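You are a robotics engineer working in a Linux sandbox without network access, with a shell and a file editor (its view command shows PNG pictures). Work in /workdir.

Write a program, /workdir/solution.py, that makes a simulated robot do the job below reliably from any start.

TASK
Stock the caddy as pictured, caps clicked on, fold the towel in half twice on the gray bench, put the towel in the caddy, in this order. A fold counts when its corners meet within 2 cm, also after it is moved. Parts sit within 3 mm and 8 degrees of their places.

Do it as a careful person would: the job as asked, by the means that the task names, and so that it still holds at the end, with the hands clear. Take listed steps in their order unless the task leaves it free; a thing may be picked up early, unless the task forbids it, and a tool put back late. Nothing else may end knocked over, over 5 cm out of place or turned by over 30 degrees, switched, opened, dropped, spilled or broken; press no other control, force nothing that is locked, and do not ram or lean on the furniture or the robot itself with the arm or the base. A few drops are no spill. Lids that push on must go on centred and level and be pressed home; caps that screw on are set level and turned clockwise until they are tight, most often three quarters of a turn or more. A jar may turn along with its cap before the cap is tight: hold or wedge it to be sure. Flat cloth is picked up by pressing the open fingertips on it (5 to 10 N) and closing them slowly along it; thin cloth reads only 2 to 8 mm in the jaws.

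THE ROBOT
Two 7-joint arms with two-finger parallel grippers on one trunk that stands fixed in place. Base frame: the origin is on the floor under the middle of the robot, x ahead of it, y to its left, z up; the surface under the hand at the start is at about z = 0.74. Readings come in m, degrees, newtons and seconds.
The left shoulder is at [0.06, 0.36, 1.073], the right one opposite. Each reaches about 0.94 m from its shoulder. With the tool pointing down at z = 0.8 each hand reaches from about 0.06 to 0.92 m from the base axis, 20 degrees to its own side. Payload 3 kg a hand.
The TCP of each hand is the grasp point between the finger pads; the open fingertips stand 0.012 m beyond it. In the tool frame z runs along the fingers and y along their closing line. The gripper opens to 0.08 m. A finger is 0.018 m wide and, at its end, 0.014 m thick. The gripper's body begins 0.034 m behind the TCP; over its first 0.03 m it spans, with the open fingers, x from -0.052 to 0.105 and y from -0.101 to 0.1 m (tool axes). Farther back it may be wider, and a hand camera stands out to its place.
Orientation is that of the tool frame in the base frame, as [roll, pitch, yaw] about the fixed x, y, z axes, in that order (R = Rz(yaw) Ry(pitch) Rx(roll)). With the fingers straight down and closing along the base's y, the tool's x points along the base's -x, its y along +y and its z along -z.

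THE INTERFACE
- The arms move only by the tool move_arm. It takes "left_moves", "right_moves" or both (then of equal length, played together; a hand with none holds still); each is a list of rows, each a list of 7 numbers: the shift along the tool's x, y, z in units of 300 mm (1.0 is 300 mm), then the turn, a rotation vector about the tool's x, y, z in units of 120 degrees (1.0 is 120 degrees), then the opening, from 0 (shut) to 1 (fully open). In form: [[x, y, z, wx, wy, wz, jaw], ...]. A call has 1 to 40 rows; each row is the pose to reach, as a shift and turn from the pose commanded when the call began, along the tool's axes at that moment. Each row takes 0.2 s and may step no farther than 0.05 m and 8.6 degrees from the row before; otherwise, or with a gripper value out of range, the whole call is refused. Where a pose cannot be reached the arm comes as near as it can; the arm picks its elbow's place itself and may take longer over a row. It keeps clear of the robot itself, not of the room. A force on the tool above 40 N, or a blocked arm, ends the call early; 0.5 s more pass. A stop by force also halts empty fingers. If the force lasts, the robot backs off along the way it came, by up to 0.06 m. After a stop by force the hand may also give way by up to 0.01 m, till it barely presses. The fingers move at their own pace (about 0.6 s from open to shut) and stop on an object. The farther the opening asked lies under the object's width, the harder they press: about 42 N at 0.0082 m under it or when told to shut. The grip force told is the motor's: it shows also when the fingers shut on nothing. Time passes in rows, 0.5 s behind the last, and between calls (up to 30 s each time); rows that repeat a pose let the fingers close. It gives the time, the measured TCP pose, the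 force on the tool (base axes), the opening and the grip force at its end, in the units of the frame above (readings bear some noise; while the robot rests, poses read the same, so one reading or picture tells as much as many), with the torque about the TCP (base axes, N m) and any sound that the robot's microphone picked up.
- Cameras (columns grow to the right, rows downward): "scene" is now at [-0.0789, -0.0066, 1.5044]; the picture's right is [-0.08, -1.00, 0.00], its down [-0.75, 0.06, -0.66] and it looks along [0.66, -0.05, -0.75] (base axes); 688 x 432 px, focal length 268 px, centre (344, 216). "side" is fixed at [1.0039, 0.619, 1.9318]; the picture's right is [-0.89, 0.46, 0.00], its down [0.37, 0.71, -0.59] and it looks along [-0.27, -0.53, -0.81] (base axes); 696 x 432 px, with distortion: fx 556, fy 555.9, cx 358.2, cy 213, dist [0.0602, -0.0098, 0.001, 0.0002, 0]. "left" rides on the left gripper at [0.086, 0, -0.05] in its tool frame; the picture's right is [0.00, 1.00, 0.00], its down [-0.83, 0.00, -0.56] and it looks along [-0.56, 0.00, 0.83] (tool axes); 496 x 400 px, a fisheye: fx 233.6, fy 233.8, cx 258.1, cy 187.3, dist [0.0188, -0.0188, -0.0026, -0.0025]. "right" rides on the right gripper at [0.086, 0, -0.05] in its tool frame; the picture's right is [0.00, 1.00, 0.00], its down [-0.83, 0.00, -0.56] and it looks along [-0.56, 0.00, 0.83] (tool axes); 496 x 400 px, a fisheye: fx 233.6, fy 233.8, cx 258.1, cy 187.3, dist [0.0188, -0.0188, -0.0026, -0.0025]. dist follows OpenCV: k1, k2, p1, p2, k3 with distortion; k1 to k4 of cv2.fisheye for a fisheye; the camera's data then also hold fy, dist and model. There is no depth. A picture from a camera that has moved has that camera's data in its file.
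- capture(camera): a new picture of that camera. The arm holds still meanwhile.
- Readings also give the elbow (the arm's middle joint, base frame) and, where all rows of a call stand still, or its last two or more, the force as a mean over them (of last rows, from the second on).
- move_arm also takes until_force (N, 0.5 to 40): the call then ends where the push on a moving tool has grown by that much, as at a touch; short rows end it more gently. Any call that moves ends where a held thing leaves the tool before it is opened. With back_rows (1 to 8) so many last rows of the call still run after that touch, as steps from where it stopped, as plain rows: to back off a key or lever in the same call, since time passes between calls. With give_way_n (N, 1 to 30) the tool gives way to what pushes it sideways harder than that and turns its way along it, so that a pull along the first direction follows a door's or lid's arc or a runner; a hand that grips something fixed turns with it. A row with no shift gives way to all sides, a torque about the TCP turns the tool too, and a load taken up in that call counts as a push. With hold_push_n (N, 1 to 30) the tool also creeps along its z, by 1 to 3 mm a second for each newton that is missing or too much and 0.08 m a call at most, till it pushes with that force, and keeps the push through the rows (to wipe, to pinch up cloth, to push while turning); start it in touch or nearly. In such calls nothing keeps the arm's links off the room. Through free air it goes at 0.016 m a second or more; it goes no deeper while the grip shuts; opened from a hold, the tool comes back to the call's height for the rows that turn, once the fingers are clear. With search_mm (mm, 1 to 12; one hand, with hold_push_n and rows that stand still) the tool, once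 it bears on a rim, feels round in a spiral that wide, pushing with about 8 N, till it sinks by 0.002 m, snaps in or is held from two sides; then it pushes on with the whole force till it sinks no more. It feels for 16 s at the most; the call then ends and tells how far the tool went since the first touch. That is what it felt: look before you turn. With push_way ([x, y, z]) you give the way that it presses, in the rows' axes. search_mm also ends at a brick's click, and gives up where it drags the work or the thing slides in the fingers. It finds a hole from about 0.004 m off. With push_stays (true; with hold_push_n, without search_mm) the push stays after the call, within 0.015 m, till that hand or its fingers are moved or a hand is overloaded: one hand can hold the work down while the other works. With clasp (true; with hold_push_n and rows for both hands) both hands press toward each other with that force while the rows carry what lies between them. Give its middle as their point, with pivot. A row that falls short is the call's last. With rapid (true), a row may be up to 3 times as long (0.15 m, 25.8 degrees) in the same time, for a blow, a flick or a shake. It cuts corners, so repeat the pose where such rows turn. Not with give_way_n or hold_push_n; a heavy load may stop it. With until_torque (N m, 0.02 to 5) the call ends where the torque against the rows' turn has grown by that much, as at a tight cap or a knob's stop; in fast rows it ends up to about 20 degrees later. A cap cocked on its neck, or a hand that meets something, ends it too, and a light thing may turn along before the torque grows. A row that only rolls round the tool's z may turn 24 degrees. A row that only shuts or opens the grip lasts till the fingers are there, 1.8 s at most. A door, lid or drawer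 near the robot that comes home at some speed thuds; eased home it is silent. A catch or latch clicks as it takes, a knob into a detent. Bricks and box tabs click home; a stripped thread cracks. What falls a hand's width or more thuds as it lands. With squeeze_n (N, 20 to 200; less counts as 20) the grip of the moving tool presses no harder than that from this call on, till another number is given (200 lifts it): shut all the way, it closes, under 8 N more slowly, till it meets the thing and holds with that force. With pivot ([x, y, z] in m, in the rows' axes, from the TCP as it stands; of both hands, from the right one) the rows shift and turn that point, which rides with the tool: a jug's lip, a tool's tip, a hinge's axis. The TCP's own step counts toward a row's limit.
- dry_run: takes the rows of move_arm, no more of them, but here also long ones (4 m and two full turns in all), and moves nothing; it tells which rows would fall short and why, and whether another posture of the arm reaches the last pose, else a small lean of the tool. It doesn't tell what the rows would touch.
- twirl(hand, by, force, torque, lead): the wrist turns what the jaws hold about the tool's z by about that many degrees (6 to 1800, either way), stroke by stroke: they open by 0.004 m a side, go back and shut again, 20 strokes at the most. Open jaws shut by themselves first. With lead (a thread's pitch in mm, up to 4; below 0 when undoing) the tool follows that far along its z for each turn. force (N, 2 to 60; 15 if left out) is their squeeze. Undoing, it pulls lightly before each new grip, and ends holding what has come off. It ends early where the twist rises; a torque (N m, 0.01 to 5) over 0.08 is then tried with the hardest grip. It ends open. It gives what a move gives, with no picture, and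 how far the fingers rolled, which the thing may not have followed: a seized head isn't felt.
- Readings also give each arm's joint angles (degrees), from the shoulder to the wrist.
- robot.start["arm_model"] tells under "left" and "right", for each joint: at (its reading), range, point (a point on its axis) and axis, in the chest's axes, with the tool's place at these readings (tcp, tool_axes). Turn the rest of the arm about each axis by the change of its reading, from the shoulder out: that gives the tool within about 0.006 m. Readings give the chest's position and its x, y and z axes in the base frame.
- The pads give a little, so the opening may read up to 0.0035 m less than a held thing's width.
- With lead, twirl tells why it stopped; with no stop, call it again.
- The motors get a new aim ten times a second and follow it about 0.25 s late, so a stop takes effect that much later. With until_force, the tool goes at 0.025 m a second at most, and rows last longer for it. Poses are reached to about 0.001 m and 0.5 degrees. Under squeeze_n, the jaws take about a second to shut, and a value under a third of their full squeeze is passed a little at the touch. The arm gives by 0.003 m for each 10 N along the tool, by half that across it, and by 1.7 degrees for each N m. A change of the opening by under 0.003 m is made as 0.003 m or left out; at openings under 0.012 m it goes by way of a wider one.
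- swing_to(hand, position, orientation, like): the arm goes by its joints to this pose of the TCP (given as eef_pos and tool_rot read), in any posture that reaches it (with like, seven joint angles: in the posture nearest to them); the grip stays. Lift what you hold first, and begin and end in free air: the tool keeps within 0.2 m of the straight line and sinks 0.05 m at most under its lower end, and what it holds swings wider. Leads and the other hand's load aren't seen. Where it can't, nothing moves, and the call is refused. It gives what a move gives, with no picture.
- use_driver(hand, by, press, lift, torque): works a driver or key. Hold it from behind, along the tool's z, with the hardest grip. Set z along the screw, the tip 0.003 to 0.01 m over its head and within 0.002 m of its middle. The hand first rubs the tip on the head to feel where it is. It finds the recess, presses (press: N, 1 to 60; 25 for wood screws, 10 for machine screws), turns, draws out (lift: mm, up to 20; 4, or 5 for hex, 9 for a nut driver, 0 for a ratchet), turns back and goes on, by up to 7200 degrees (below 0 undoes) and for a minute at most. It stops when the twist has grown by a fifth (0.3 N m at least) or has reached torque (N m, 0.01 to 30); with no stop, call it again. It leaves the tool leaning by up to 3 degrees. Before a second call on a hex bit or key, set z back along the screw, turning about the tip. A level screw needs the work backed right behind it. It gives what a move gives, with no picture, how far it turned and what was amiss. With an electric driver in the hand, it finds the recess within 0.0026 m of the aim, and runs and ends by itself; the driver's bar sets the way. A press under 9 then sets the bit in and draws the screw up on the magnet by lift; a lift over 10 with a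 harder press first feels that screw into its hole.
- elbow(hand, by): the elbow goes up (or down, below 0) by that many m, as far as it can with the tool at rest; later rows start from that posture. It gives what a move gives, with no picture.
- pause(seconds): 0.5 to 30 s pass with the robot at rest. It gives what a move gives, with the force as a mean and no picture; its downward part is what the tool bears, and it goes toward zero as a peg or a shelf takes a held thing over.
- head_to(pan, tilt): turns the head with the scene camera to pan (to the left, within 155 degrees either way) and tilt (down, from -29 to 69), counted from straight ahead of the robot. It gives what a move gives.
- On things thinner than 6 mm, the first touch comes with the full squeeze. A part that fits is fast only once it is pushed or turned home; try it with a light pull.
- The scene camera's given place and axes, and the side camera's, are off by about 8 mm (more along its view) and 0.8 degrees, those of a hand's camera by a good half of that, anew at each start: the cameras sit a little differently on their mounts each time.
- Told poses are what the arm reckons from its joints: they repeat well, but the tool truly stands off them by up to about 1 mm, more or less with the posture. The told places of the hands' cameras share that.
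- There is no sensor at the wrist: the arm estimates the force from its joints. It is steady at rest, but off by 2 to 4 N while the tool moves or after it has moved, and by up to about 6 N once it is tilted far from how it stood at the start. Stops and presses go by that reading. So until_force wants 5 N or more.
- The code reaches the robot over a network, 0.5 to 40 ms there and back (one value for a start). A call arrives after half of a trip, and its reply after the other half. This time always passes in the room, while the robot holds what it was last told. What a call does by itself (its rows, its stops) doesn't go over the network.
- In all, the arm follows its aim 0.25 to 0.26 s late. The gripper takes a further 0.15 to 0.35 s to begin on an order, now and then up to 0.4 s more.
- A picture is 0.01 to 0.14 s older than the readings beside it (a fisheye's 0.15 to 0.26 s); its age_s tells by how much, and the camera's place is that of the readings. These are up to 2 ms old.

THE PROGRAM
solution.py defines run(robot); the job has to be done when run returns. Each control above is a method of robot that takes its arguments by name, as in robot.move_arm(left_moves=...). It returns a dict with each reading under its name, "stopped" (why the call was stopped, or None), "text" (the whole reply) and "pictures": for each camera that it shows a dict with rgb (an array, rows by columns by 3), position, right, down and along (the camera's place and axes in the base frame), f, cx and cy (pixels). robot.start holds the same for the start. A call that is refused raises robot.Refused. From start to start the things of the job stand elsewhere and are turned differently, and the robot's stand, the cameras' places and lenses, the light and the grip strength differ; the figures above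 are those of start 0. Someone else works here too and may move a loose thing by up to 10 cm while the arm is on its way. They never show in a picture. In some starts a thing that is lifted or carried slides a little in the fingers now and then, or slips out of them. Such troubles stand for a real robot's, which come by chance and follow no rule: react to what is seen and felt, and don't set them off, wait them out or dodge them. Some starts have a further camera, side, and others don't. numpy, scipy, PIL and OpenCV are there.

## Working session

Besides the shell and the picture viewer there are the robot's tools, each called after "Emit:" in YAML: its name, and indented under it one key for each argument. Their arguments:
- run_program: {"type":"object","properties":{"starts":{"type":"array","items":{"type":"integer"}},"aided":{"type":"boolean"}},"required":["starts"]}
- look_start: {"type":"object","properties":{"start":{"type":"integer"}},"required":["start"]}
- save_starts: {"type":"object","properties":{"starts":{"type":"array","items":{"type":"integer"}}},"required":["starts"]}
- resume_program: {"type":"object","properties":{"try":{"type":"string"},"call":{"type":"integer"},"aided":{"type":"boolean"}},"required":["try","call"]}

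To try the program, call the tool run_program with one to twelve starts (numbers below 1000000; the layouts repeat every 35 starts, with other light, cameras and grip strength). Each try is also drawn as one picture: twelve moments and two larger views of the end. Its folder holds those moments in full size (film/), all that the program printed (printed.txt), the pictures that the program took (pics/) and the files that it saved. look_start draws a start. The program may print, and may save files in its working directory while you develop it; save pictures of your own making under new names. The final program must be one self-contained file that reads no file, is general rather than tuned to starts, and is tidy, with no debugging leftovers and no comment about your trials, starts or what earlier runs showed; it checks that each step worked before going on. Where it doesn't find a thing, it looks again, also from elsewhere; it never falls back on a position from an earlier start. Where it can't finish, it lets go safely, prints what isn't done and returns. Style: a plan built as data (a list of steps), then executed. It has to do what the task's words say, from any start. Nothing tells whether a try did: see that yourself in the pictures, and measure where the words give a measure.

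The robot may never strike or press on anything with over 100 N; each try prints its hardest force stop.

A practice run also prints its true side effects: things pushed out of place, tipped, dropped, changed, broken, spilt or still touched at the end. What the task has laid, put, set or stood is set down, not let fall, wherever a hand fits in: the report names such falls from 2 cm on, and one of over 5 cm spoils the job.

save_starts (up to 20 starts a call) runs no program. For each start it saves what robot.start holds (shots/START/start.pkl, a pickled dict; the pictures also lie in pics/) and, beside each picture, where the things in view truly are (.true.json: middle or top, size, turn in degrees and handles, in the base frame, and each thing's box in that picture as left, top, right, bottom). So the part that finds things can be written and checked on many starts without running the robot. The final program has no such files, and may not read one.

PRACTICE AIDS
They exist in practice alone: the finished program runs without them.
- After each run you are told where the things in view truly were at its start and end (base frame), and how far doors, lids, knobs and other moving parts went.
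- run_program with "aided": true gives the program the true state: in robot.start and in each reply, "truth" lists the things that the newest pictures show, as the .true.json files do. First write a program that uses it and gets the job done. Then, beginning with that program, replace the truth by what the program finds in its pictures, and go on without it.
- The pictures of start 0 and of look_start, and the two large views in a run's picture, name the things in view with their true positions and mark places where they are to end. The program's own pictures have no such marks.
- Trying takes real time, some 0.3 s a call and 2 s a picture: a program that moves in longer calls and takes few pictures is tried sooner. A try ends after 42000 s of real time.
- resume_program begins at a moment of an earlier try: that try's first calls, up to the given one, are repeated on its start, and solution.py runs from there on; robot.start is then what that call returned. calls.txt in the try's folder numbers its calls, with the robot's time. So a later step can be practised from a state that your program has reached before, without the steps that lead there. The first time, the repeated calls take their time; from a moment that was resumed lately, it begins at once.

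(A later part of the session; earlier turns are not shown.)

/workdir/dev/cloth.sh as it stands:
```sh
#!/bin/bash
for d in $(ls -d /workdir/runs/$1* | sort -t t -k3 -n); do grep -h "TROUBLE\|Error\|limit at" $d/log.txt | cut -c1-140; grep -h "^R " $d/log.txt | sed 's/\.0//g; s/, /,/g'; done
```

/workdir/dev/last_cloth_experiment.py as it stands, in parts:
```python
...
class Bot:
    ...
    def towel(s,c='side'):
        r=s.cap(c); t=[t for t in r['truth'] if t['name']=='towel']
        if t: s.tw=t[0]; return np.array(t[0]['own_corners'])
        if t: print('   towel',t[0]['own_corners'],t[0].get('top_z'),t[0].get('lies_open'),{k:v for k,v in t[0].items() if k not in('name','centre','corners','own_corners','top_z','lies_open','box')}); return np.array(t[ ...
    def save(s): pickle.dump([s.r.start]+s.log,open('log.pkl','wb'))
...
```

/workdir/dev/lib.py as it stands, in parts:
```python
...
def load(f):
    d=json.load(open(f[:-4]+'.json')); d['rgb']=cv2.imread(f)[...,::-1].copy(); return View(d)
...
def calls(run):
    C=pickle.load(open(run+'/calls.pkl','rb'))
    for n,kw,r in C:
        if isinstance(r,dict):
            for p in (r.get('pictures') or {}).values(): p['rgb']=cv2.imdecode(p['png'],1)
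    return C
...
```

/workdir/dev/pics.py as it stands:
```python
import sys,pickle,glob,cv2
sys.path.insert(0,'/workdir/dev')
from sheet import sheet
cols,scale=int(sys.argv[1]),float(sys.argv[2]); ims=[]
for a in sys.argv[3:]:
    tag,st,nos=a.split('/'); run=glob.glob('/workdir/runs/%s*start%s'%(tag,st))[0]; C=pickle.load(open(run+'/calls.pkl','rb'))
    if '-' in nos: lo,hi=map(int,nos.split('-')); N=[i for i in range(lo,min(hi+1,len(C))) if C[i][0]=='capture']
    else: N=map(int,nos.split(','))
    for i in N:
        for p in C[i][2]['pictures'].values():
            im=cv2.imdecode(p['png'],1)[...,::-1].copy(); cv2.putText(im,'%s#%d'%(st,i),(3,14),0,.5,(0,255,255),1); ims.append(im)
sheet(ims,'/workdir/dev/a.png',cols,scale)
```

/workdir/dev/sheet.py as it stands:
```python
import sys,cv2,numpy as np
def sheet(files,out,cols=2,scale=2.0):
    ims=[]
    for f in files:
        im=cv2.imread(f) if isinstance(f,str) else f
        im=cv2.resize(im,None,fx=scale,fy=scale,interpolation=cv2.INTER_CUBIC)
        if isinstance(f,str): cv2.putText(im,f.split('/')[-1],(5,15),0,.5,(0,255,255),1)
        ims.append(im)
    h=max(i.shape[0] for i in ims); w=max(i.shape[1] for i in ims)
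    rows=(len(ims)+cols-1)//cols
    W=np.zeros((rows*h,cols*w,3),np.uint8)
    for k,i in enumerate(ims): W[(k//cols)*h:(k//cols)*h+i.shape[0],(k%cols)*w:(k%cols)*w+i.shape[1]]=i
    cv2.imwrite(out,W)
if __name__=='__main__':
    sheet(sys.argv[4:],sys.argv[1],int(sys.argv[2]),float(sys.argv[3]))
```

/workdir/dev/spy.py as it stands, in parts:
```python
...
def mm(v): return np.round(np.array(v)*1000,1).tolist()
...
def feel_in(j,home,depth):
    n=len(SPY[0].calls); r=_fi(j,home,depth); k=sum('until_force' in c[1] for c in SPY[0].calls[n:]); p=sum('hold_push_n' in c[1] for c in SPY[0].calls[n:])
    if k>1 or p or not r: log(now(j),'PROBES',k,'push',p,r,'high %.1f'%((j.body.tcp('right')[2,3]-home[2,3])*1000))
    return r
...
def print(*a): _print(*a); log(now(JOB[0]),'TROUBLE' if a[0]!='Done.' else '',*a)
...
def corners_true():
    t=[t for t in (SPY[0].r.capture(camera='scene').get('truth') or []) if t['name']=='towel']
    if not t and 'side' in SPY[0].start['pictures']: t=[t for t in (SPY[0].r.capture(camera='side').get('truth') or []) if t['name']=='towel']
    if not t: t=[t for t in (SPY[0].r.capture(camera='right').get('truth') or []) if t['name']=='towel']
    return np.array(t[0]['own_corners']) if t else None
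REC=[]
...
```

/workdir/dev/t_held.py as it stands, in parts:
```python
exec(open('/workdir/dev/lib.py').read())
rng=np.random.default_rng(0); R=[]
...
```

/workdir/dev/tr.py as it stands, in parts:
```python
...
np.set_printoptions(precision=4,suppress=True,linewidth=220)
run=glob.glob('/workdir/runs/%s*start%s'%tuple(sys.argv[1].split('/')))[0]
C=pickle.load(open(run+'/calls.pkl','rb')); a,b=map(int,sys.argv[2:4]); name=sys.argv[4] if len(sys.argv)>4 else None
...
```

Emit:
run_program:
  starts: [1,8,18,19,21,22,29,30,32,33]
  aided: true

```text
start 1: the program ran to its end; ended at 745 s after 410 calls; force stops 0; side effects: none; picture: runs/055_start1/film.png
truly, at the start (base frame, m): polish bottle middle [0.592, 0.138, 0.795], turned 46.0 degrees; cleaner bottle middle [0.669, 0.043, 0.758], turned 89.0 degrees; red buffing block middle [0.495, -0.033, 0.753], turned -175.0 degrees; blue buffing block middle [0.418, -0.041, 0.754], turned -171.0 degrees; black bottle cap middle [0.343, 0.1, 0.748], turned 22.0 degrees; black bottle cap middle [0.503, 0.06, 0.76], turned 71.0 degrees; towel middle [0.517, -0.221, 0.741], its own corners [[0.344, -0.043, 0.741], [0.342, -0.383, 0.741], [0.683, -0.393, 0.741], [0.684, -0.049, 0.741]], 100% lying open; gray bench top [0.697, -0.22, 0.74], turned 90.0 degrees; caddy top [0.531, -0.55, 0.746], turned -90.0 degrees; care goods board middle [0.477, 0.1, 0.746], turned -90.0 degrees; caddy middle [0.502, -0.55, 0.752], turned -90.0 degrees; towel tub middle [0.65, 0.283, 0.77], turned -81.0 degrees
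truly, at the end (base frame, m): polish bottle middle [0.379, -0.462, 0.789], turned -90.0 degrees; cleaner bottle middle [0.38, -0.52, 0.789], turned -90.0 degrees; red buffing block middle [0.379, -0.579, 0.776], turned 90.0 degrees; blue buffing block middle [0.379, -0.637, 0.776], turned -90.0 degrees; black bottle cap middle [0.38, -0.52, 0.83], turned -130.0 degrees; black bottle cap middle [0.379, -0.462, 0.83], turned -12.0 degrees; towel middle [0.532, -0.551, 0.751], its own corners [[0.452, -0.476, 0.761], [0.45, -0.475, 0.747], [0.451, -0.467, 0.749], [0.453, -0.472, 0.76]], 26% lying open; gray bench top [0.697, -0.22, 0.74], turned 90.0 degrees; caddy top [0.531, -0.55, 0.746], turned -90.0 degrees; caddy middle [0.502, -0.55, 0.752], turned -90.0 degrees; care kit leaflet middle [0.884, -0.354, 0.873], turned -69.0 degrees
fold it in half again: the hands fall short
Done.

start 8: the program ran to its end; ended at 820 s after 446 calls; force stops 1, the hardest at 40 N; side effects: none; picture: runs/055_start8/film.png
truly, at the start (base frame, m): polish bottle middle [0.58, 0.21, 0.758], turned 78.0 degrees; cleaner bottle middle [0.448, 0.199, 0.795], turned 134.0 degrees; red buffing block middle [0.399, 0.144, 0.782], turned -96.0 degrees; blue buffing block middle [0.599, 0.135, 0.76], turned 23.0 degrees; black bottle cap middle [0.308, 0.129, 0.76], turned 24.0 degrees; black bottle cap middle [0.353, 0.243, 0.748], turned -16.0 degrees; towel middle [0.467, -0.17, 0.741], its own corners [[0.293, 0.009, 0.741], [0.292, -0.333, 0.741], [0.633, -0.343, 0.741], [0.634, 0.001, 0.741]], 100% lying open; gray bench top [0.647, -0.17, 0.74], turned 90.0 degrees; caddy top [0.481, -0.5, 0.746], turned -90.0 degrees; caddy middle [0.452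, -0.5, 0.752], turned -90.0 degrees; care goods board middle [0.418, 0.155, 0.746], turned -82.0 degrees; towel tub middle [0.723, 0.293, 0.77], turned -99.0 degrees; care kit leaflet middle [0.81, -0.101, 0.873], turned -72.0 degrees
truly, at the end (base frame, m): polish bottle middle [0.329, -0.413, 0.789], turned -89.0 degrees; cleaner bottle middle [0.329, -0.471, 0.789], turned -91.0 degrees; red buffing block middle [0.329, -0.53, 0.776], turned -90.0 degrees; blue buffing block middle [0.33, -0.588, 0.776], turned 90.0 degrees; black bottle cap middle [0.329, -0.413, 0.83], turned -110.0 degrees; black bottle cap middle [0.329, -0.471, 0.83], turned -171.0 degrees; towel middle [0.478, -0.498, 0.751], its own corners [[0.405, -0.416, 0.759], [0.394, -0.418, 0.747], [0.399, -0.411, 0.748], [0.412, -0.411, 0.75]], 28% lying open; gray bench top [0.647, -0.17, 0.74], turned 90.0 degrees; caddy top [0.481, -0.5, 0.746], turned -90.0 degrees; caddy middle [0.452, -0.5, 0.752], turned -90.0 degrees
stock the polish bottle: the polish bottle is not in the grip
fold it in half again: the hands fall short
Done.

start 18: the program ran to its end; ended at 892 s after 492 calls; force stops 0; side effects: none; picture: runs/055_start18/film.png
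truly, at the start (base frame, m): polish bottle middle [0.623, 0.257, 0.758], turned -90.0 degrees; cleaner bottle middle [0.372, 0.037, 0.759], turned -179.0 degrees; red buffing block middle [0.459, 0.216, 0.782], turned 16.0 degrees; blue buffing block middle [0.432, 0.277, 0.782], turned 131.0 degrees; black bottle cap middle [0.29, 0.211, 0.753], turned 88.0 degrees; black bottle cap middle [0.505, 0.168, 0.76], turned 138.0 degrees; towel middle [0.467, -0.12, 0.741], its own corners [[0.293, 0.059, 0.741], [0.292, -0.283, 0.741], [0.633, -0.293, 0.741], [0.634, 0.051, 0.741]], 100% lying open; gray bench top [0.647, -0.12, 0.74], turned 90.0 degrees; caddy top [0.481, -0.45, 0.746], turned -90.0 degrees; caddy middle [0.452, -0.45, 0.752], turned -90.0 degrees; care goods board middle [0.427, 0.2, 0.746], turned -90.0 degrees; care kit leaflet middle [0.834, -0.194, 0.873], turned -97.0 degrees; towel tub middle [0.653, 0.407, 0.77], turned -87.0 degrees
truly, at the end (base frame, m): polish bottle middle [0.329, -0.362, 0.789], turned -88.0 degrees; cleaner bottle middle [0.329, -0.419, 0.789], turned -90.0 degrees; red buffing block middle [0.329, -0.48, 0.776], turned -90.0 degrees; blue buffing block middle [0.329, -0.538, 0.776], turned 90.0 degrees; black bottle cap middle [0.329, -0.419, 0.83], turned 158.0 degrees; black bottle cap middle [0.329, -0.362, 0.83], turned -146.0 degrees; towel middle [0.481, -0.449, 0.751], its own corners [[0.402, -0.367, 0.758], [0.4, -0.37, 0.747], [0.401, -0.366, 0.749], [0.406, -0.365, 0.751]], 26% lying open; gray bench top [0.647, -0.12, 0.74], turned 90.0 degrees; caddy top [0.481, -0.45, 0.746], turned -90.0 degrees; caddy middle [0.452, -0.45, 0.752], turned -90.0 degrees; towel tub middle [0.653, 0.407, 0.77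], turned -87.0 degrees; care goods board middle [0.427, 0.2, 0.746], turned -90.0 degrees
stock the blue block: the blue block is not in the grip
stock the blue block: the right hand cannot get there: it found no way there; nothing moved
Done.

start 19: the program ran to its end; ended at 813 s after 498 calls; force stops 0; side effects: none; picture: runs/055_start19/film.png
truly, at the start (base frame, m): polish bottle middle [0.458, 0.134, 0.795], turned 104.0 degrees; cleaner bottle middle [0.646, 0.091, 0.795], turned 28.0 degrees; red buffing block middle [0.539, 0.216, 0.752], turned -174.0 degrees; blue buffing block middle [0.566, 0.066, 0.782], turned -96.0 degrees; black bottle cap middle [0.412, 0.087, 0.76], turned 22.0 degrees; black bottle cap middle [0.451, 0.054, 0.76], turned 113.0 degrees; towel middle [0.567, -0.22, 0.741], its own corners [[0.393, -0.041, 0.741], [0.392, -0.383, 0.741], [0.733, -0.393, 0.741], [0.734, -0.049, 0.741]], 100% lying open; gray bench top [0.747, -0.22, 0.74], turned 90.0 degrees; caddy top [0.581, -0.55, 0.746], turned -90.0 degrees; care goods board middle [0.525, 0.078, 0.746], turned -71.0 degrees; caddy middle [0.552, -0.55, 0.752], turned -90.0 degrees; towel tub middle [0.746, 0.298, 0.77], turned -98.0 degrees
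truly, at the end (base frame, m): polish bottle middle [0.43, -0.462, 0.789], turned -90.0 degrees; cleaner bottle middle [0.43, -0.521, 0.789], turned -88.0 degrees; red buffing block middle [0.43, -0.581, 0.776], turned -90.0 degrees; blue buffing block middle [0.43, -0.638, 0.776], turned -90.0 degrees; black bottle cap middle [0.43, -0.521, 0.83], turned 45.0 degrees; black bottle cap middle [0.43, -0.462, 0.83], turned 63.0 degrees; towel middle [0.585, -0.226, 0.744], its own corners [[0.413, -0.103, 0.741], [0.42, -0.329, 0.741], [0.73, -0.394, 0.741], [0.722, -0.051, 0.741]], 83% lying open; gray bench top [0.747, -0.22, 0.74], turned 90.0 degrees; caddy top [0.581, -0.55, 0.746], turned -90.0 degrees; care goods board middle [0.525, 0.078, 0.746], turned -71.0 degrees; care kit leaflet middle [0.924, -0.201, 0.873], turned -82.0 degrees; caddy middle [0.552, -0.55, 0.752], turned -90.0 degrees
stock the cleaner bottle: the cleaner bottle is not in the grip
stock the cleaner bottle: the cleaner bottle is not in the grip
cap the polish bottle: the first cap is not in the grip
stock the red block: the red block is not in the grip
fold the towel in half: the towel does not lie flat
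fold the towel in half: the towel does not lie flat
fold the towel in half: the towel does not lie flat
fold the towel in half: the towel does not lie flat
Not done: fold the towel in half, fold it in half again, stroke it flat, slide it next to the caddy, draw it into the caddy, lay it flat in the bay

start 21: the program ran to its end; ended at 652 s after 366 calls; force stops 1, the hardest at 40 N; side effects: none; picture: runs/055_start21/film.png
truly, at the start (base frame, m): polish bottle middle [0.456, 0.285, 0.795], turned -171.0 degrees; cleaner bottle middle [0.526, 0.227, 0.795], turned -155.0 degrees; red buffing block middle [0.635, 0.286, 0.752], turned 112.0 degrees; blue buffing block middle [0.41, 0.26, 0.782], turned 111.0 degrees; black bottle cap middle [0.555, 0.343, 0.76], turned 122.0 degrees; black bottle cap middle [0.38, 0.314, 0.76], turned 120.0 degrees; towel middle [0.517, -0.071, 0.741], its own corners [[0.343, 0.109, 0.741], [0.342, -0.233, 0.741], [0.683, -0.243, 0.741], [0.684, 0.1, 0.741]], 100% lying open; gray bench top [0.697, -0.07, 0.74], turned 90.0 degrees; caddy top [0.531, -0.4, 0.746], turned -90.0 degrees; care goods board middle [0.472, 0.258, 0.746], turned -81.0 degrees; caddy middle [0.502, -0.4, 0.752], turned -90.0 degrees; towel tub middle [0.767, 0.415, 0.77], turned -107.0 degrees; care kit leaflet middle [0.855, -0.105, 0.873], turned -97.0 degrees
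truly, at the end (base frame, m): polish bottle middle [0.378, -0.312, 0.789], turned -91.0 degrees; cleaner bottle middle [0.379, -0.369, 0.789], turned -89.0 degrees; red buffing block middle [0.379, -0.43, 0.776], turned -90.0 degrees; blue buffing block middle [0.379, -0.488, 0.776], turned 90.0 degrees; black bottle cap middle [0.378, -0.312, 0.83], turned -35.0 degrees; black bottle cap middle [0.379, -0.369, 0.83], turned 166.0 degrees; towel middle [0.531, -0.402, 0.751], its own corners [[0.451, -0.326, 0.761], [0.451, -0.326, 0.747], [0.452, -0.316, 0.748], [0.45, -0.319, 0.753]], 27% lying open; gray bench top [0.697, -0.07, 0.74], turned 90.0 degrees; caddy top [0.531, -0.4, 0.746], turned -90.0 degrees; caddy middle [0.502, -0.4, 0.752], turned -90.0 degrees; care goods board middle [0.472, 0.258, 0.746], turned -81.0 degrees
Done.

start 22: the program ran to its end; ended at 763 s after 433 calls; force stops 0; side effects: none; picture: runs/055_start22/film.png
truly, at the start (base frame, m): polish bottle middle [0.315, 0.101, 0.795], turned 27.0 degrees; cleaner bottle middle [0.509, 0.025, 0.795], turned -60.0 degrees; red buffing block middle [0.319, -0.018, 0.782], turned -61.0 degrees; blue buffing block middle [0.407, -0.075, 0.753], turned 34.0 degrees; black bottle cap middle [0.431, -0.032, 0.748], turned -163.0 degrees; black bottle cap middle [0.453, 0.016, 0.76], turned -100.0 degrees; towel middle [0.467, -0.27, 0.741], its own corners [[0.295, -0.09, 0.741], [0.292, -0.433, 0.741], [0.633, -0.443, 0.741], [0.634, -0.099, 0.741]], 100% lying open; gray bench top [0.647, -0.27, 0.74], turned 90.0 degrees; caddy top [0.481, -0.6, 0.746], turned -90.0 degrees; caddy middle [0.452, -0.6, 0.752], turned -90.0 degrees; care kit leaflet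 middle [0.841, -0.276, 0.873], turned -82.0 degrees; care goods board middle [0.393, 0.058, 0.746], turned -84.0 degrees; towel tub middle [0.669, 0.213, 0.77], turned -99.0 degrees
truly, at the end (base frame, m): polish bottle middle [0.328, -0.512, 0.789], turned -92.0 degrees; cleaner bottle middle [0.33, -0.571, 0.789], turned -91.0 degrees; red buffing block middle [0.33, -0.63, 0.776], turned -90.0 degrees; blue buffing block middle [0.329, -0.687, 0.776], turned 90.0 degrees; black bottle cap middle [0.33, -0.571, 0.83], turned 105.0 degrees; black bottle cap middle [0.328, -0.512, 0.83], turned 124.0 degrees; towel middle [0.481, -0.616, 0.752], its own corners [[0.412, -0.568, 0.758], [0.399, -0.511, 0.747], [0.401, -0.507, 0.748], [0.415, -0.555, 0.75]], 29% lying open; gray bench top [0.647, -0.27, 0.74], turned 90.0 degrees; caddy top [0.481, -0.6, 0.746], turned -90.0 degrees; caddy middle [0.452, -0.6, 0.752], turned -90.0 degrees
stock the blue block: the blue block is not in the grip
fold it in half again: the hands fall short
fold it in half again: the towel does not lie folded in half
Done.

start 29: the program ran to its end; ended at 569 s after 352 calls; force stops 0; side effects: none; picture: runs/055_start29/film.png
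truly, at the start (base frame, m): polish bottle middle [0.689, 0.29, 0.795], turned -119.0 degrees; cleaner bottle middle [0.53, 0.093, 0.759], turned 3.0 degrees; red buffing block middle [0.797, 0.329, 0.76], turned -94.0 degrees; blue buffing block middle [0.531, 0.269, 0.782], turned -130.0 degrees; black bottle cap middle [0.529, 0.323, 0.76], turned -172.0 degrees; black bottle cap middle [0.68, 0.19, 0.76], turned -102.0 degrees; towel middle [0.667, -0.07, 0.741], its own corners [[0.493, 0.109, 0.741], [0.492, -0.233, 0.741], [0.833, -0.243, 0.741], [0.834, 0.101, 0.741]], 100% lying open; gray bench top [0.847, -0.07, 0.74], turned 90.0 degrees; caddy top [0.681, -0.4, 0.746], turned -90.0 degrees; care goods board middle [0.63, 0.262, 0.746], turned -86.0 degrees; caddy middle [0.652, -0.4, 0.752], turned -90.0 degrees
truly, at the end (base frame, m): polish bottle middle [0.53, -0.313, 0.789], turned -89.0 degrees; cleaner bottle middle [0.529, -0.37, 0.789], turned -91.0 degrees; red buffing block middle [0.53, -0.429, 0.776], turned -90.0 degrees; blue buffing block middle [0.528, -0.488, 0.776], turned -90.0 degrees; black bottle cap middle [0.529, -0.37, 0.83], turned 154.0 degrees; black bottle cap middle [0.53, -0.313, 0.83], turned -169.0 degrees; towel middle [0.602, -0.052, 0.74], its own corners [[0.428, 0.086, 0.697], [0.464, -0.247, 0.741], [0.798, -0.188, 0.741], [0.73, 0.149, 0.741]], 100% lying open; gray bench top [0.847, -0.07, 0.74], turned 90.0 degrees; caddy top [0.681, -0.4, 0.746], turned -90.0 degrees; care goods board middle [0.63, 0.262, 0.746], turned -86.0 degrees; caddy middle [0.652, -0.4, 0.752], turned -90.0 degrees
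cap the polish bottle: the first cap is not in the grip
fold the towel in half: the towel does not lie flat
fold the towel in half: the towel does not lie flat
fold the towel in half: the towel does not lie flat
fold the towel in half: the towel does not lie flat
Not done: fold the towel in half, fold it in half again, stroke it flat, slide it next to the caddy, draw it into the caddy, lay it flat in the bay

start 30: the program ran to its end; ended at 653 s after 352 calls; force stops 0; side effects: none; picture: runs/055_start30/film.png
truly, at the start (base frame, m): polish bottle middle [0.417, 0.251, 0.795], turned 153.0 degrees; cleaner bottle middle [0.603, 0.097, 0.759], turned 4.0 degrees; red buffing block middle [0.533, 0.208, 0.782], turned 168.0 degrees; blue buffing block middle [0.55, 0.32, 0.782], turned -158.0 degrees; black bottle cap middle [0.411, 0.142, 0.748], turned 169.0 degrees; black bottle cap middle [0.399, 0.344, 0.748], turned -92.0 degrees; towel middle [0.517, -0.071, 0.741], its own corners [[0.343, 0.109, 0.741], [0.341, -0.235, 0.741], [0.683, -0.243, 0.741], [0.683, 0.1, 0.741]], 100% lying open; gray bench top [0.697, -0.07, 0.74], turned 90.0 degrees; caddy top [0.531, -0.4, 0.746], turned -90.0 degrees; care goods board middle [0.485, 0.253, 0.746], turned -89.0 degrees; caddy middle [0.502, -0.4, 0.752], turned -90.0 degrees; towel tub middle [0.684, 0.446, 0.77], turned -100.0 degrees; care kit leaflet middle [0.846, -0.159, 0.873], turned -71.0 degrees
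truly, at the end (base frame, m): polish bottle middle [0.38, -0.312, 0.789], turned -88.0 degrees; cleaner bottle middle [0.379, -0.369, 0.789], turned -89.0 degrees; red buffing block middle [0.38, -0.429, 0.776], turned 90.0 degrees; blue buffing block middle [0.38, -0.487, 0.776], turned -90.0 degrees; black bottle cap middle [0.38, -0.312, 0.83], turned 9.0 degrees; black bottle cap middle [0.379, -0.369, 0.83], turned 171.0 degrees; towel middle [0.533, -0.403, 0.751], its own corners [[0.454, -0.334, 0.758], [0.445, -0.33, 0.747], [0.446, -0.321, 0.748], [0.461, -0.316, 0.75]], 28% lying open; gray bench top [0.697, -0.07, 0.74], turned 90.0 degrees; caddy top [0.531, -0.4, 0.746], turned -90.0 degrees; caddy middle [0.502, -0.4, 0.752], turned -90.0 degrees; care goods board middle [0.485, 0.253, 0.746], turned -89.0 degrees; towel tub middle [0.684, 0.446, 0.77], turned -100.0 degrees; care kit leaflet middle [0.864, -0.154, 0.873], turned -75.0 degrees
Done.

start 32: the program ran to its end; ended at 780 s after 425 calls; force stops 0; side effects: none; picture: runs/055_start32/film.png
truly, at the start (base frame, m): polish bottle middle [0.428, 0.132, 0.795], turned 167.0 degrees; cleaner bottle middle [0.586, 0.048, 0.758], turned -104.0 degrees; red buffing block middle [0.44, 0.239, 0.76], turned -104.0 degrees; blue buffing block middle [0.359, 0.14, 0.782], turned -153.0 degrees; black bottle cap middle [0.301, 0.176, 0.754], turned -78.0 degrees; black bottle cap middle [0.459, 0.005, 0.754], turned 8.0 degrees; towel middle [0.467, -0.22, 0.741], its own corners [[0.293, -0.041, 0.741], [0.292, -0.383, 0.741], [0.633, -0.393, 0.741], [0.634, -0.049, 0.741]], 100% lying open; gray bench top [0.647, -0.22, 0.74], turned 90.0 degrees; caddy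 top [0.481, -0.55, 0.746], turned -90.0 degrees; caddy middle [0.452, -0.55, 0.752], turned -90.0 degrees; towel tub middle [0.71, 0.244, 0.77], turned -114.0 degrees; care goods board middle [0.419, 0.109, 0.746], turned -104.0 degrees
truly, at the end (base frame, m): polish bottle middle [0.33, -0.461, 0.789], turned -91.0 degrees; cleaner bottle middle [0.329, -0.52, 0.789], turned -91.0 degrees; red buffing block middle [0.329, -0.58, 0.776], turned -90.0 degrees; blue buffing block middle [0.329, -0.638, 0.776], turned -90.0 degrees; black bottle cap middle [0.329, -0.52, 0.83], turned -100.0 degrees; black bottle cap middle [0.33, -0.461, 0.83], turned -55.0 degrees; towel middle [0.485, -0.55, 0.751], its own corners [[0.404, -0.473, 0.758], [0.403, -0.473, 0.747], [0.404, -0.466, 0.748], [0.413, -0.467, 0.752]], 26% lying open; gray bench top [0.647, -0.22, 0.74], turned 90.0 degrees; caddy top [0.482, -0.55, 0.746], turned -90.0 degrees; caddy middle [0.453, -0.55, 0.752], turned -90.0 degrees; care kit leaflet middle [0.826, -0.329, 0.873], turned -104.0 degrees
cap the cleaner bottle: the right hand fell short
Done.

start 33: the program ran to its end; ended at 1163 s after 775 calls; force stops 0; side effects: none; picture: runs/055_start33/film.png
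truly, at the start (base frame, m): polish bottle middle [0.624, 0.256, 0.758], turned -86.0 degrees; cleaner bottle middle [0.551, 0.19, 0.795], turned -6.0 degrees; red buffing block middle [0.392, 0.281, 0.782], turned 66.0 degrees; blue buffing block middle [0.459, 0.187, 0.782], turned 35.0 degrees; black bottle cap middle [0.323, 0.325, 0.76], turned -134.0 degrees; black bottle cap middle [0.503, 0.253, 0.76], turned 178.0 degrees; towel middle [0.467, -0.07, 0.741], its own corners [[0.293, 0.109, 0.741], [0.292, -0.233, 0.741], [0.633, -0.243, 0.741], [0.634, 0.101, 0.741]], 100% lying open; gray bench top [0.647, -0.07, 0.74], turned 90.0 degrees; caddy top [0.481, -0.4, 0.746], turned -90.0 degrees; towel tub middle [0.56, 0.431, 0.77], turned -92.0 degrees; care goods board middle [0.429, 0.254, 0.746], turned -87.0 degrees; caddy middle [0.452, -0.4, 0.752], turned -90.0 degrees; care kit leaflet middle [0.79, -0.052, 0.873], turned -79.0 degrees
truly, at the end (base frame, m): polish bottle middle [0.6, 0.16, 0.758], turned -89.0 degrees; cleaner bottle middle [0.479, -0.001, 0.784], turned -19.0 degrees; red buffing block middle [0.392, 0.281, 0.782], turned 66.0 degrees; blue buffing block middle [0.459, 0.187, 0.782], turned 35.0 degrees; black bottle cap middle [0.323, 0.325, 0.76], turned -134.0 degrees; black bottle cap middle [0.503, 0.253, 0.76], turned 178.0 degrees; towel middle [0.467, -0.07, 0.741], its own corners [[0.293, 0.109, 0.741], [0.292, -0.233, 0.741], [0.633, -0.243, 0.741], [0.634, 0.101, 0.741]], 100% lying open; gray bench top [0.647, -0.07, 0.74], turned 90.0 degrees; caddy top [0.481, -0.4, 0.746], turned -90.0 degrees; care goods board middle [0.429, 0.254, 0.746], turned -87.0 degrees; towel tub middle [0.56, 0.431, 0.77],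 turned -92.0 degrees; caddy middle [0.452, -0.4, 0.752], turned -90.0 degrees; care kit leaflet middle [0.79, -0.052, 0.873], turned -79.0 degrees
stock the polish bottle: the polish bottle cannot be brought to its seat
stock the polish bottle: the polish bottle cannot be brought to its seat
stock the polish bottle: the polish bottle cannot be brought to its seat
stock the polish bottle: the polish bottle cannot be brought to its seat
Not done: stock the polish bottle, stock the cleaner bottle, cap the polish bottle, cap the cleaner bottle, stock the red block, stock the blue block, look at the towel, fold the towel in half, fold it in half again, stroke it flat, slide it next to the caddy, draw it into the caddy, lay it flat in the bay
```

```bash
cd /workdir && dev/cloth.sh 055 | grep "^R" | sed 's/ grip w[0-9.]* in w[0-9.]*//; s/ iron\[[^]]*\]//g'; dev/brief.sh 055_start33 | cut -c1-1200 | head -12;  dev/brief.sh 055_start29 | cut -c1-600; grep -h "towel \[" runs/055_start19/log.txt runs/055_start29/log.txt | cut -c1-150
```

```text
R 1 strip[-30,20]@15 f1[-9,3 -10,3] pinch[b5,2 w7.3,3.2] held[b-3,3 w6.3,3.2] open[b-2,4 17,3 1,1 -10,5 z24,16 M35] flap[-6,4 -5,5 -9,4 z14,12 M16] slid[-7,5 -6,4 -10,3 z14,12 M16] rel[3,-3 1,-6 -5,-3 z11,11 M12] END[1,-2 -3,-3 -8,-1 z14,13 M15]
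R 8 strip[-10,60]@10 f1[-11,-1 -11,-1] pinch[b5,3 w3.2,4.8] held[b-2,4 w3.2,4] open[b-2,4 8,-5 -2,-12 -11,-1 z26,25 M32] flap[-11,-4 -16,-10 -11,-1 z11,3 M19] slid[-11,-3 -17,-8 -11,-1 z11,3 M19] rel[-4,-10 -6,-17 -4,-6 z8,7 M19] END[-2,-11 -8,-18 -7,-5 z12,3 M20]
R 18 strip[-10,80]@10 f1[-9,-2 -9,5] pinch[b5,4 w7.5,3.2] held[b-6,1 w3,3] open[b-5,1 11,-0 3,-6 -8,5 z27,28 M33] swept[b-5,1 -5,1 -14,-2 -8,5 z14,4 M15] flap[-9,1 -13,-3 -8,4 z11,4 M14] slid[-10,1 -13,-1 -7,5 z11,4 M15] rel[-4,-0 -4,-3 -3,1 z11,8 M12] END[-3,-2 -5,-6 -4,-1 z11,4 M12]
R 19
R 21 strip[-20,0]@10 f1[-9,1 -11,3] pinch[b6,3 w8.6,3.2] held[b-2,-0 w6.7,3.2] open[b-2,4 6,3 -8,5 -11,3 z18,6 M23] swept[b-2,4 0,3 -8,4 -11,3 z13,6 M16] flap[-5,2 -10,3 -11,1 z12,6 M13] slid[-3,3 -8,4 -10,3 z13,6 M14] rel[-2,-1 -5,-0 -7,-3 z9,10 M12] END[0,0 -7,1 -10,-1 z14,6 M16]
R 22 strip[0,20]@15 f1[-9,-1 -9,5] pinch[b2,3 w11.2,3.7] flap[46,-2 37,-7 -9,5 z12,4 M56] slid[46,-1 37,-6 -8,6 z12,4 M56] rel[48,-8 36,-12 -4,-2 z-21,-21 M57] END[57,-13 44,-16 -4,-2 z11,3 M63]
R 29
R 30 strip[-40,20]@20 f1[-7,-2 -9,3] pinch[b1,0 w7.6,10.8] held[b6,4 w4.8,3.7] open[b7,5 11,-3 -13,-10 -7,5 z20,3 M30] swept[b7,5 5,-4 -13,-10 -7,5 z14,3 M22] flap[1,-4 -14,-11 -7,4 z11,3 M18] slid[1,-4 -13,-11 -7,4 z11,3 M17] rel[1,-8 -13,-16 -6,-2 z3,8 M22] END[4,-9 -14,-16 -9,-1 z11,3 M21]
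R 32 strip[0,80]@15 f1[-8,-0 -10,3] pinch[b8,6 w10.4,4.6] held[b-3,3 w9.7,3.9] open[b-2,5 1,0 -1,-9 -10,4 z16,21 M26] swept[b-2,5 -1,1 -11,-8 -10,4 z13,6 M15] flap[-4,-1 -11,-8 -10,3 z11,6 M15] slid[-4,-1 -11,-9 -10,3 z11,6 M15] rel[-1,0 -4,-9 -3,-2 z9,10 M14] END[0,-1 -6,-10 -7,-1 z11,5 M13]
R 33
== 055_start33
#31 t33 SURVEY  [#31 cle l set_ 0>0 →0] [#54 pol l set_ 16>5 →90] [#74 pol l set_ 10>10 →90] [#94 pol l set_ 10>10 →90] [#114 pol l set_ 10>10 →90] [#134 pol l set_ 10>10 →90] [#154 pol l set_ 10>10 →90] [#174 pol l set_ 10>10 →90] 
  #194 t292 TROUBLE stock the polish bottle: the polish bottle cannot be brought to its seat
#225 t327 SURVEY  [#225 pol l set_ 10>10 →90] [#246 pol l set_ 10>10 →90] [#266 pol l set_ 10>10 →90] [#286 pol l set_ 10>10 →90] [#306 pol l set_ 10>10 →90] [#326 pol l set_ 10>10 →90] [#346 pol l set_ 10>10 →90] [#366 pol l set_ 10>10 →90] 
  #386 t578 TROUBLE stock the polish bottle: the polish bottle cannot be brought to its seat
#417 t613 SURVEY  [#417 pol l set_ 10>10 →90] [#438 pol l set_ 10>10 →90] [#458 pol l set_ 10>10 →90] [#478 pol l set_ 10>10 →90] [#498 pol l set_ 10>10 →90] [#518 pol l set_ 10>10 →90] [#538 pol l set_ 10>10 →90] [#558 pol l set_ 10>10 →90] 
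  #578 t864 TROUBLE stock the polish bottle: the polish bottle cannot be brought to its seat
#610 t900 SURVEY  [#610 pol l set_ 10>10 →90] [#634 pol l set_ 10>10 →90] [#654 pol l set_ 10>10 →90] [#674 pol l set_ 10>10 →90] [#694 pol l set_ 10>10 →90] [#714 pol l set_ 10>10 →90] [#734 pol l set_ 10>10 →90] [#754 pol l set_ 10>10 →90] 
  #774 t1162 TROUBLE stock the polish bottle: the polish bottle cannot be brought to its seat
  #775 t1164 TROUBLE Not done: stock the polish bottle, stock the cleaner bottle, cap the polish bottle, cap the cleaner bottle, stock the red block, stock the blue block, look at the towel, f
  R 33
  END calls 776 cpu 119
== 055_start29
#31 t33 SURVEY  [#40 pol l set_ 0>0 →0] [#60 pol r LAST] {PROBES 2 push 0 True high -1.6} LABEL 2.1/[1.0] [#83 cle l set_ 55>35 →0] [#106 cle r LAST] {PROBES 2 push 0 True high -0.6} LABEL 2.1/[1.0] [#136 fir l set_ 0>0 →0] 
  #144 t233 stopped in row 7 (left hand): the held thing left the tool
  #146 t234 TROUBLE cap the polish bottle: the first cap is not in the grip
#177 t270 SURVEY  [#184 fir r LAST] {PROBES 2 push 0 True high 0.7} SNAP [#210 sec l set_ 5>5 →0] [#230 sec r LAST] {PROBES 2 push 0 True high 0.3} SNAP [#251 red l set_ 20>70 →0] 
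  #255 pick q0.93 d[0.7,-0.5,0.1] 0.5° red block e[2.8,0.3,-0.1] t90/90
  #262 grip g0.01 d[-0.7,0.6,1.4] 1.9° guess e[1.3,0.5,-1.0] t0/180 w 0.024
 [#272 red r LAST] 
  #285 grip g-0.09 d[-0.7,0.6,-1.4] 5.3° guess e[0.7,0.2,-1.8] t0/180 w 0.024
  #288 grip g-0.15 d[-0.9,-0.1,-2.7] 0.9° guess e[0.2,-0.1,-2.0] t0/179 w 0.024
 {PROBES 6 push 0 True high -2.3} [#299 blu r LAST] {PROBES 2 push 0 True high -1.8}
#480 t784   towel [314.0, 341.2, 311.7, 227.7] misfit 114 dir 1 2,0 -0,2 0,-0 2,2
#486 t794   towel [311.0, 337.8, 308.3, 225.6] misfit 116 dir 1 4,1 -1,4 -2,-2 3,-0
#492 t803   towel [311.4, 337.3, 308.3, 224.4] misfit 118 dir 2 3,1 -2,4 -2,-1 3,-0
#498 t813   towel [310.7, 337.8, 308.7, 225.2] misfit 117 dir 2 4,1 -2,3 -2,-2 3,-0
#334 t539   towel [338.6, 341.9, 298.6, 337.1] misfit 43 dir 8 -0,0 -1,0 -0,-1
#340 t549   towel [334.8, 337.6, 294.2, 334.3] misfit 48 dir 8 2,2 -3,3 -2,-3
#346 t559   towel [335.0, 337.1, 295.3, 334.5] misfit 47 dir 9 1,2 -3,3 -1,-4
#352 t569   towel [334.4, 338.4, 294.8, 334.1] misfit 47 dir 9 1,2 -3,2 -2,-3
```

```bash
cd /workdir && sed -i "s/k=sum('until_force' in c\[1\] for/k=sum(c[1].get('until_force')==6 for/" dev/spy.py && cat > dev/tw.py <<'E'
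exec(open('/workdir/dev/lib.py').read())
for a in sys.argv[1:]:
    tag,st=a.split('/'); C=pickle.load(open(glob.glob('/workdir/runs/%s*start%s'%(tag,st))[0]+'/calls.pkl','rb')); last=None; li=0
    for i,(n,kw,r) in enumerate(C):
        if isinstance(r,dict):
            for t in r.get('truth') or []:
                if t['name']=='towel':
                    c=np.array(t['own_corners'])
                    if last is None or abs(c-last).max()>.006: print(a,li,'->',i,str(mm(c)).replace('.0','').replace(' ',''),t['lies_open']); last=c
                    li=i
E
python dev/tw.py 055/19 055/29 | head -20; dev/brief.sh 055_start19 | grep -v "grip g" | cut -c1-500; cat dev/tr.py
```

```text
055/19 0 -> 0 [[393,-41,741],[392,-383,741],[733,-393,741],[734,-49,741]] 1.0
055/19 77 -> 78 [[413,-103,741],[420,-328,741],[730,-394,741],[722,-51,741]] 0.83
055/29 0 -> 0 [[493,109,741],[492,-233,741],[833,-243,741],[834,101,741]] 1.0
055/29 238 -> 239 [[420,96,733],[470,-243,741],[806,-201,741],[758,137,741]] 1.0
055/29 239 -> 240 [[429,86,696],[464,-247,741],[798,-188,741],[730,149,741]] 1.0
== 055_start19
#31 t33 SURVEY  [#40 pol r LAST] {PROBES 2 push 0 True high -1.2} 
  #60 follow_caddy q0.63 d[0.3,1.7,-0.0] 0.4° caddy e[0.9,2.4,1.3] t0/0
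  #60 check_seat q0.52 d[-0.6,0.6,-0.1] 0.1° polish bottle e[-0.3,2.3,0.9] t0/0 y1
 LABEL -3.2/[-1.0] [#67 cle r LAST] 
  #78 t136 heard: thud | stopped in row 14 (right hand): the held thing left the tool
  #80 t137 TROUBLE stock the cleaner bottle: the cleaner bottle is not in the grip
#112 t174 SURVEY  cleaner bottle e[2.6,0.4,11.4] t90/90±0  [#112 cle r set_ 30>60 →0] 
  #118 pick q0.22 d[3.8,-2.5,-0.1] 0.4° cleaner bottle e[6.4,-2.1,11.3] t90/90
 [#124 cle r set_ 25>65 →0] 
 [#144 cle r LAST] 
  #152 t259 stopped in row 4 (right hand): the held thing left the tool
  #154 t260 TROUBLE stock the cleaner bottle: the cleaner bottle is not in the grip
#186 t298 SURVEY  [#186 cle l set_ 25>65 →0] [#209 cle r LAST] {PROBES 2 push 0 True high -1.0} LABEL 2.4/[1.0] [#238 fir r LAST] 
  #244 t408 TROUBLE cap the polish bottle: the first cap is not in the grip
#275 t446 SURVEY  [#284 fir r LAST] 
 {PROBES 2 push 0 True high 2.1} SNAP [#308 sec r LAST] {PROBES 2 push 0 True high -0.2} SNAP [#326 red l set_ 5>5 →90] [#347 red l set_ 45>45 →0] [#367 red r LAST] 
  #378 t623 stopped in row 7 (right hand): the held thing left the tool
  #380 t624 TROUBLE stock the red block: the red block is not in the grip
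#412 t663 SURVEY  [#412 red l set_ 45>45 →0] 
 [#433 red r LAST] 
 {PROBES 2 push 0 True high -1.0} [#454 blu r LAST] {PROBES 2 push 0 True high -0.8}
import sys,pickle,numpy as np,glob
np.set_printoptions(precision=4,suppress=True,linewidth=220)
run=glob.glob('/workdir/runs/%s*start%s'%tuple(sys.argv[1].split('/')))[0]
C=pickle.load(open(run+'/calls.pkl','rb')); a,b=map(int,sys.argv[2:4]); name=sys.argv[4] if len(sys.argv)>4 else None
for i,(n,kw,r) in enumerate(C):
    if not a<=i<=b: continue
    if not isinstance(r,dict): print(i,n,r); continue
    hs=[h for h in('left','right') if h+'_moves' in kw]
    o={k:v for k,v in kw.items() if not k.endswith('moves')}
    s=''
    for h in hs: s+=' %s n%d %s %s F%s w%.4f g%.0f'%(h[0],len(kw[h+'_moves']),r[h+'_eef_pos'],r[h+'_tool_rot'],r[h+'_force'],r[h+'_gripper_width'],r[h+'_gripper_force'])
    if n=='capture' and name: s+=' '.join(str((t['centre'],t['yaw'],t['tilt'])) for t in r.get('truth') or [] if name in t['name'] and 'centre' in t and 'yaw' in t)
    print(i,'t%.1f'%r.get('time',0),n if n!='move_arm' else '',o or '',s.replace(', ',','),(r.get('stopped') or '')[:70])
```

```bash
cd /workdir && python dev/tr.py 055/29 230 241 "bottle cap" | cut -c1-260; python dev/pics.py 3 1 055/29/233,240 055/19/70,103,106; python dev/tr.py 055/19 72 80 cleaner | cut -c1-220
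```

```text
230 t0.0 capture {'camera': 'left'} ([0.568,0.001,0.749],-164.0,0) ([0.53,-0.313,0.83],-169.0,0) 
231 t370.8    l n17 [0.3797,0.4997,1.0525] [-179.9,-0.4,119.8] F[1.0,-0.6,3.1] w0.0797 g0 
232 t372.7 swing_to {'hand': 'left', 'position': [0.38, 0.5, 1.05], 'like': [-23.56284086203531, -34.65819900383888, 0.00023855086639805388, 154.9874263924087, -0.0026158955196578762, 59.65918877636833, -83.59281417102827], 'orientation': [180.0, 0.0, 120.0000
233 t373.4    l n1 [0.3799,0.5008,1.0501] [179.7,-0.4,120.0] F[2.3,-1.4,3.7] w0.0797 g0 
234 t377.9    r n17 [0.5705,0.0005,0.8541] [-179.9,-0.2,-94.8] F[-2.2,0.9,-0.2] w0.0480 g0 
235 t378.9 pause {'seconds': 0.5}  
236 t0.0 capture {'camera': 'right'} ([0.568,0.001,0.749],-164.0,0) ([0.53,-0.313,0.83],-169.0,0) 
237 t379.9    r n2 [0.5683,0.0029,0.8193] [180.0,0.3,-95.6] F[-3.8,0.7,0.8] w0.0480 g0 
238 t383.0  {'until_force': 9}  r n3 [0.5679,0.0015,0.7555] [-180.0,-0.2,-95.6] F[-2.0,2.3,0.7] w0.0480 g0 
239 t385.0  {'squeeze_n': 200}  r n3 [0.5689,0.0017,0.755] [-180.0,-0.2,-95.6] F[-1.8,2.3,2.1] w0.0250 g33 
240 t386.1    r n3 [0.569,0.0018,0.7745] [-180.0,-0.2,-95.6] F[-2.4,1.2,-2.3] w0.0250 g33 
241 t389.9    r n16 [0.5293,-0.3709,0.8776] [179.9,0.0,-135.1] F[-2.5,1.5,-1.8] w0.0250 g32 
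72 t125.7 pause {'seconds': 0.5}  
73 t0.0 capture {'camera': 'right'} ([0.646,0.091,0.795],28.0,0) 
74 t126.7    r n2 [0.6457,0.0934,0.873] [179.9,-0.2,-1.5] F[1.6,-0.5,1.0] w0.0578 g0 
75 t129.8  {'until_force': 9}  r n3 [0.6457,0.0915,0.8072] [179.9,0.3,-1.5] F[-0.5,-0.1,-0.1] w0.0578 g0 
76 t131.5  {'squeeze_n': 30}  r n3 [0.646,0.0932,0.8076] [-179.8,-0.2,-1.8] F[-0.6,0.5,0.5] w0.0346 g30 
77 t132.8    r n3 [0.6458,0.0937,0.8287] [-179.8,-0.2,-1.8] F[0.8,0.8,1.0] w0.0338 g28 
78 t136.0    r n22 [0.5403,-0.2723,0.9102] [178.5,-2.0,-68.6] F[0.6,-0.8,-0.4] w0.0037 g0 stopped in row 14 (right hand): the held thing left the tool; the comm
79 t137.1 pause {'seconds': 0.5}  
80 t0.0 capture {'camera': 'right'} ([0.64,-0.257,0.759],-102.0,90) Traceback (most recent call last):
  File "/workdir/dev/pics.py", line 12, in <module>
    sheet(ims,'/workdir/dev/a.png',cols,scale)
    ~~~~~^^^^^^^^^^^^^^^^^^^^^^^^^^^^^^^^^^^^^
  File "/workdir/dev/sheet.py", line 9, in sheet
    h=max(i.shape[0] for i in ims); w=max(i.shape[1] for i in ims)
ValueError: max() iterable argument is empty
```

```bash
cd /workdir && python dev/pics.py 3 0.9 055/19/475-480 055/29/329-334 055/19/80-80 055/29/236-236
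```

```text
(no output)
```

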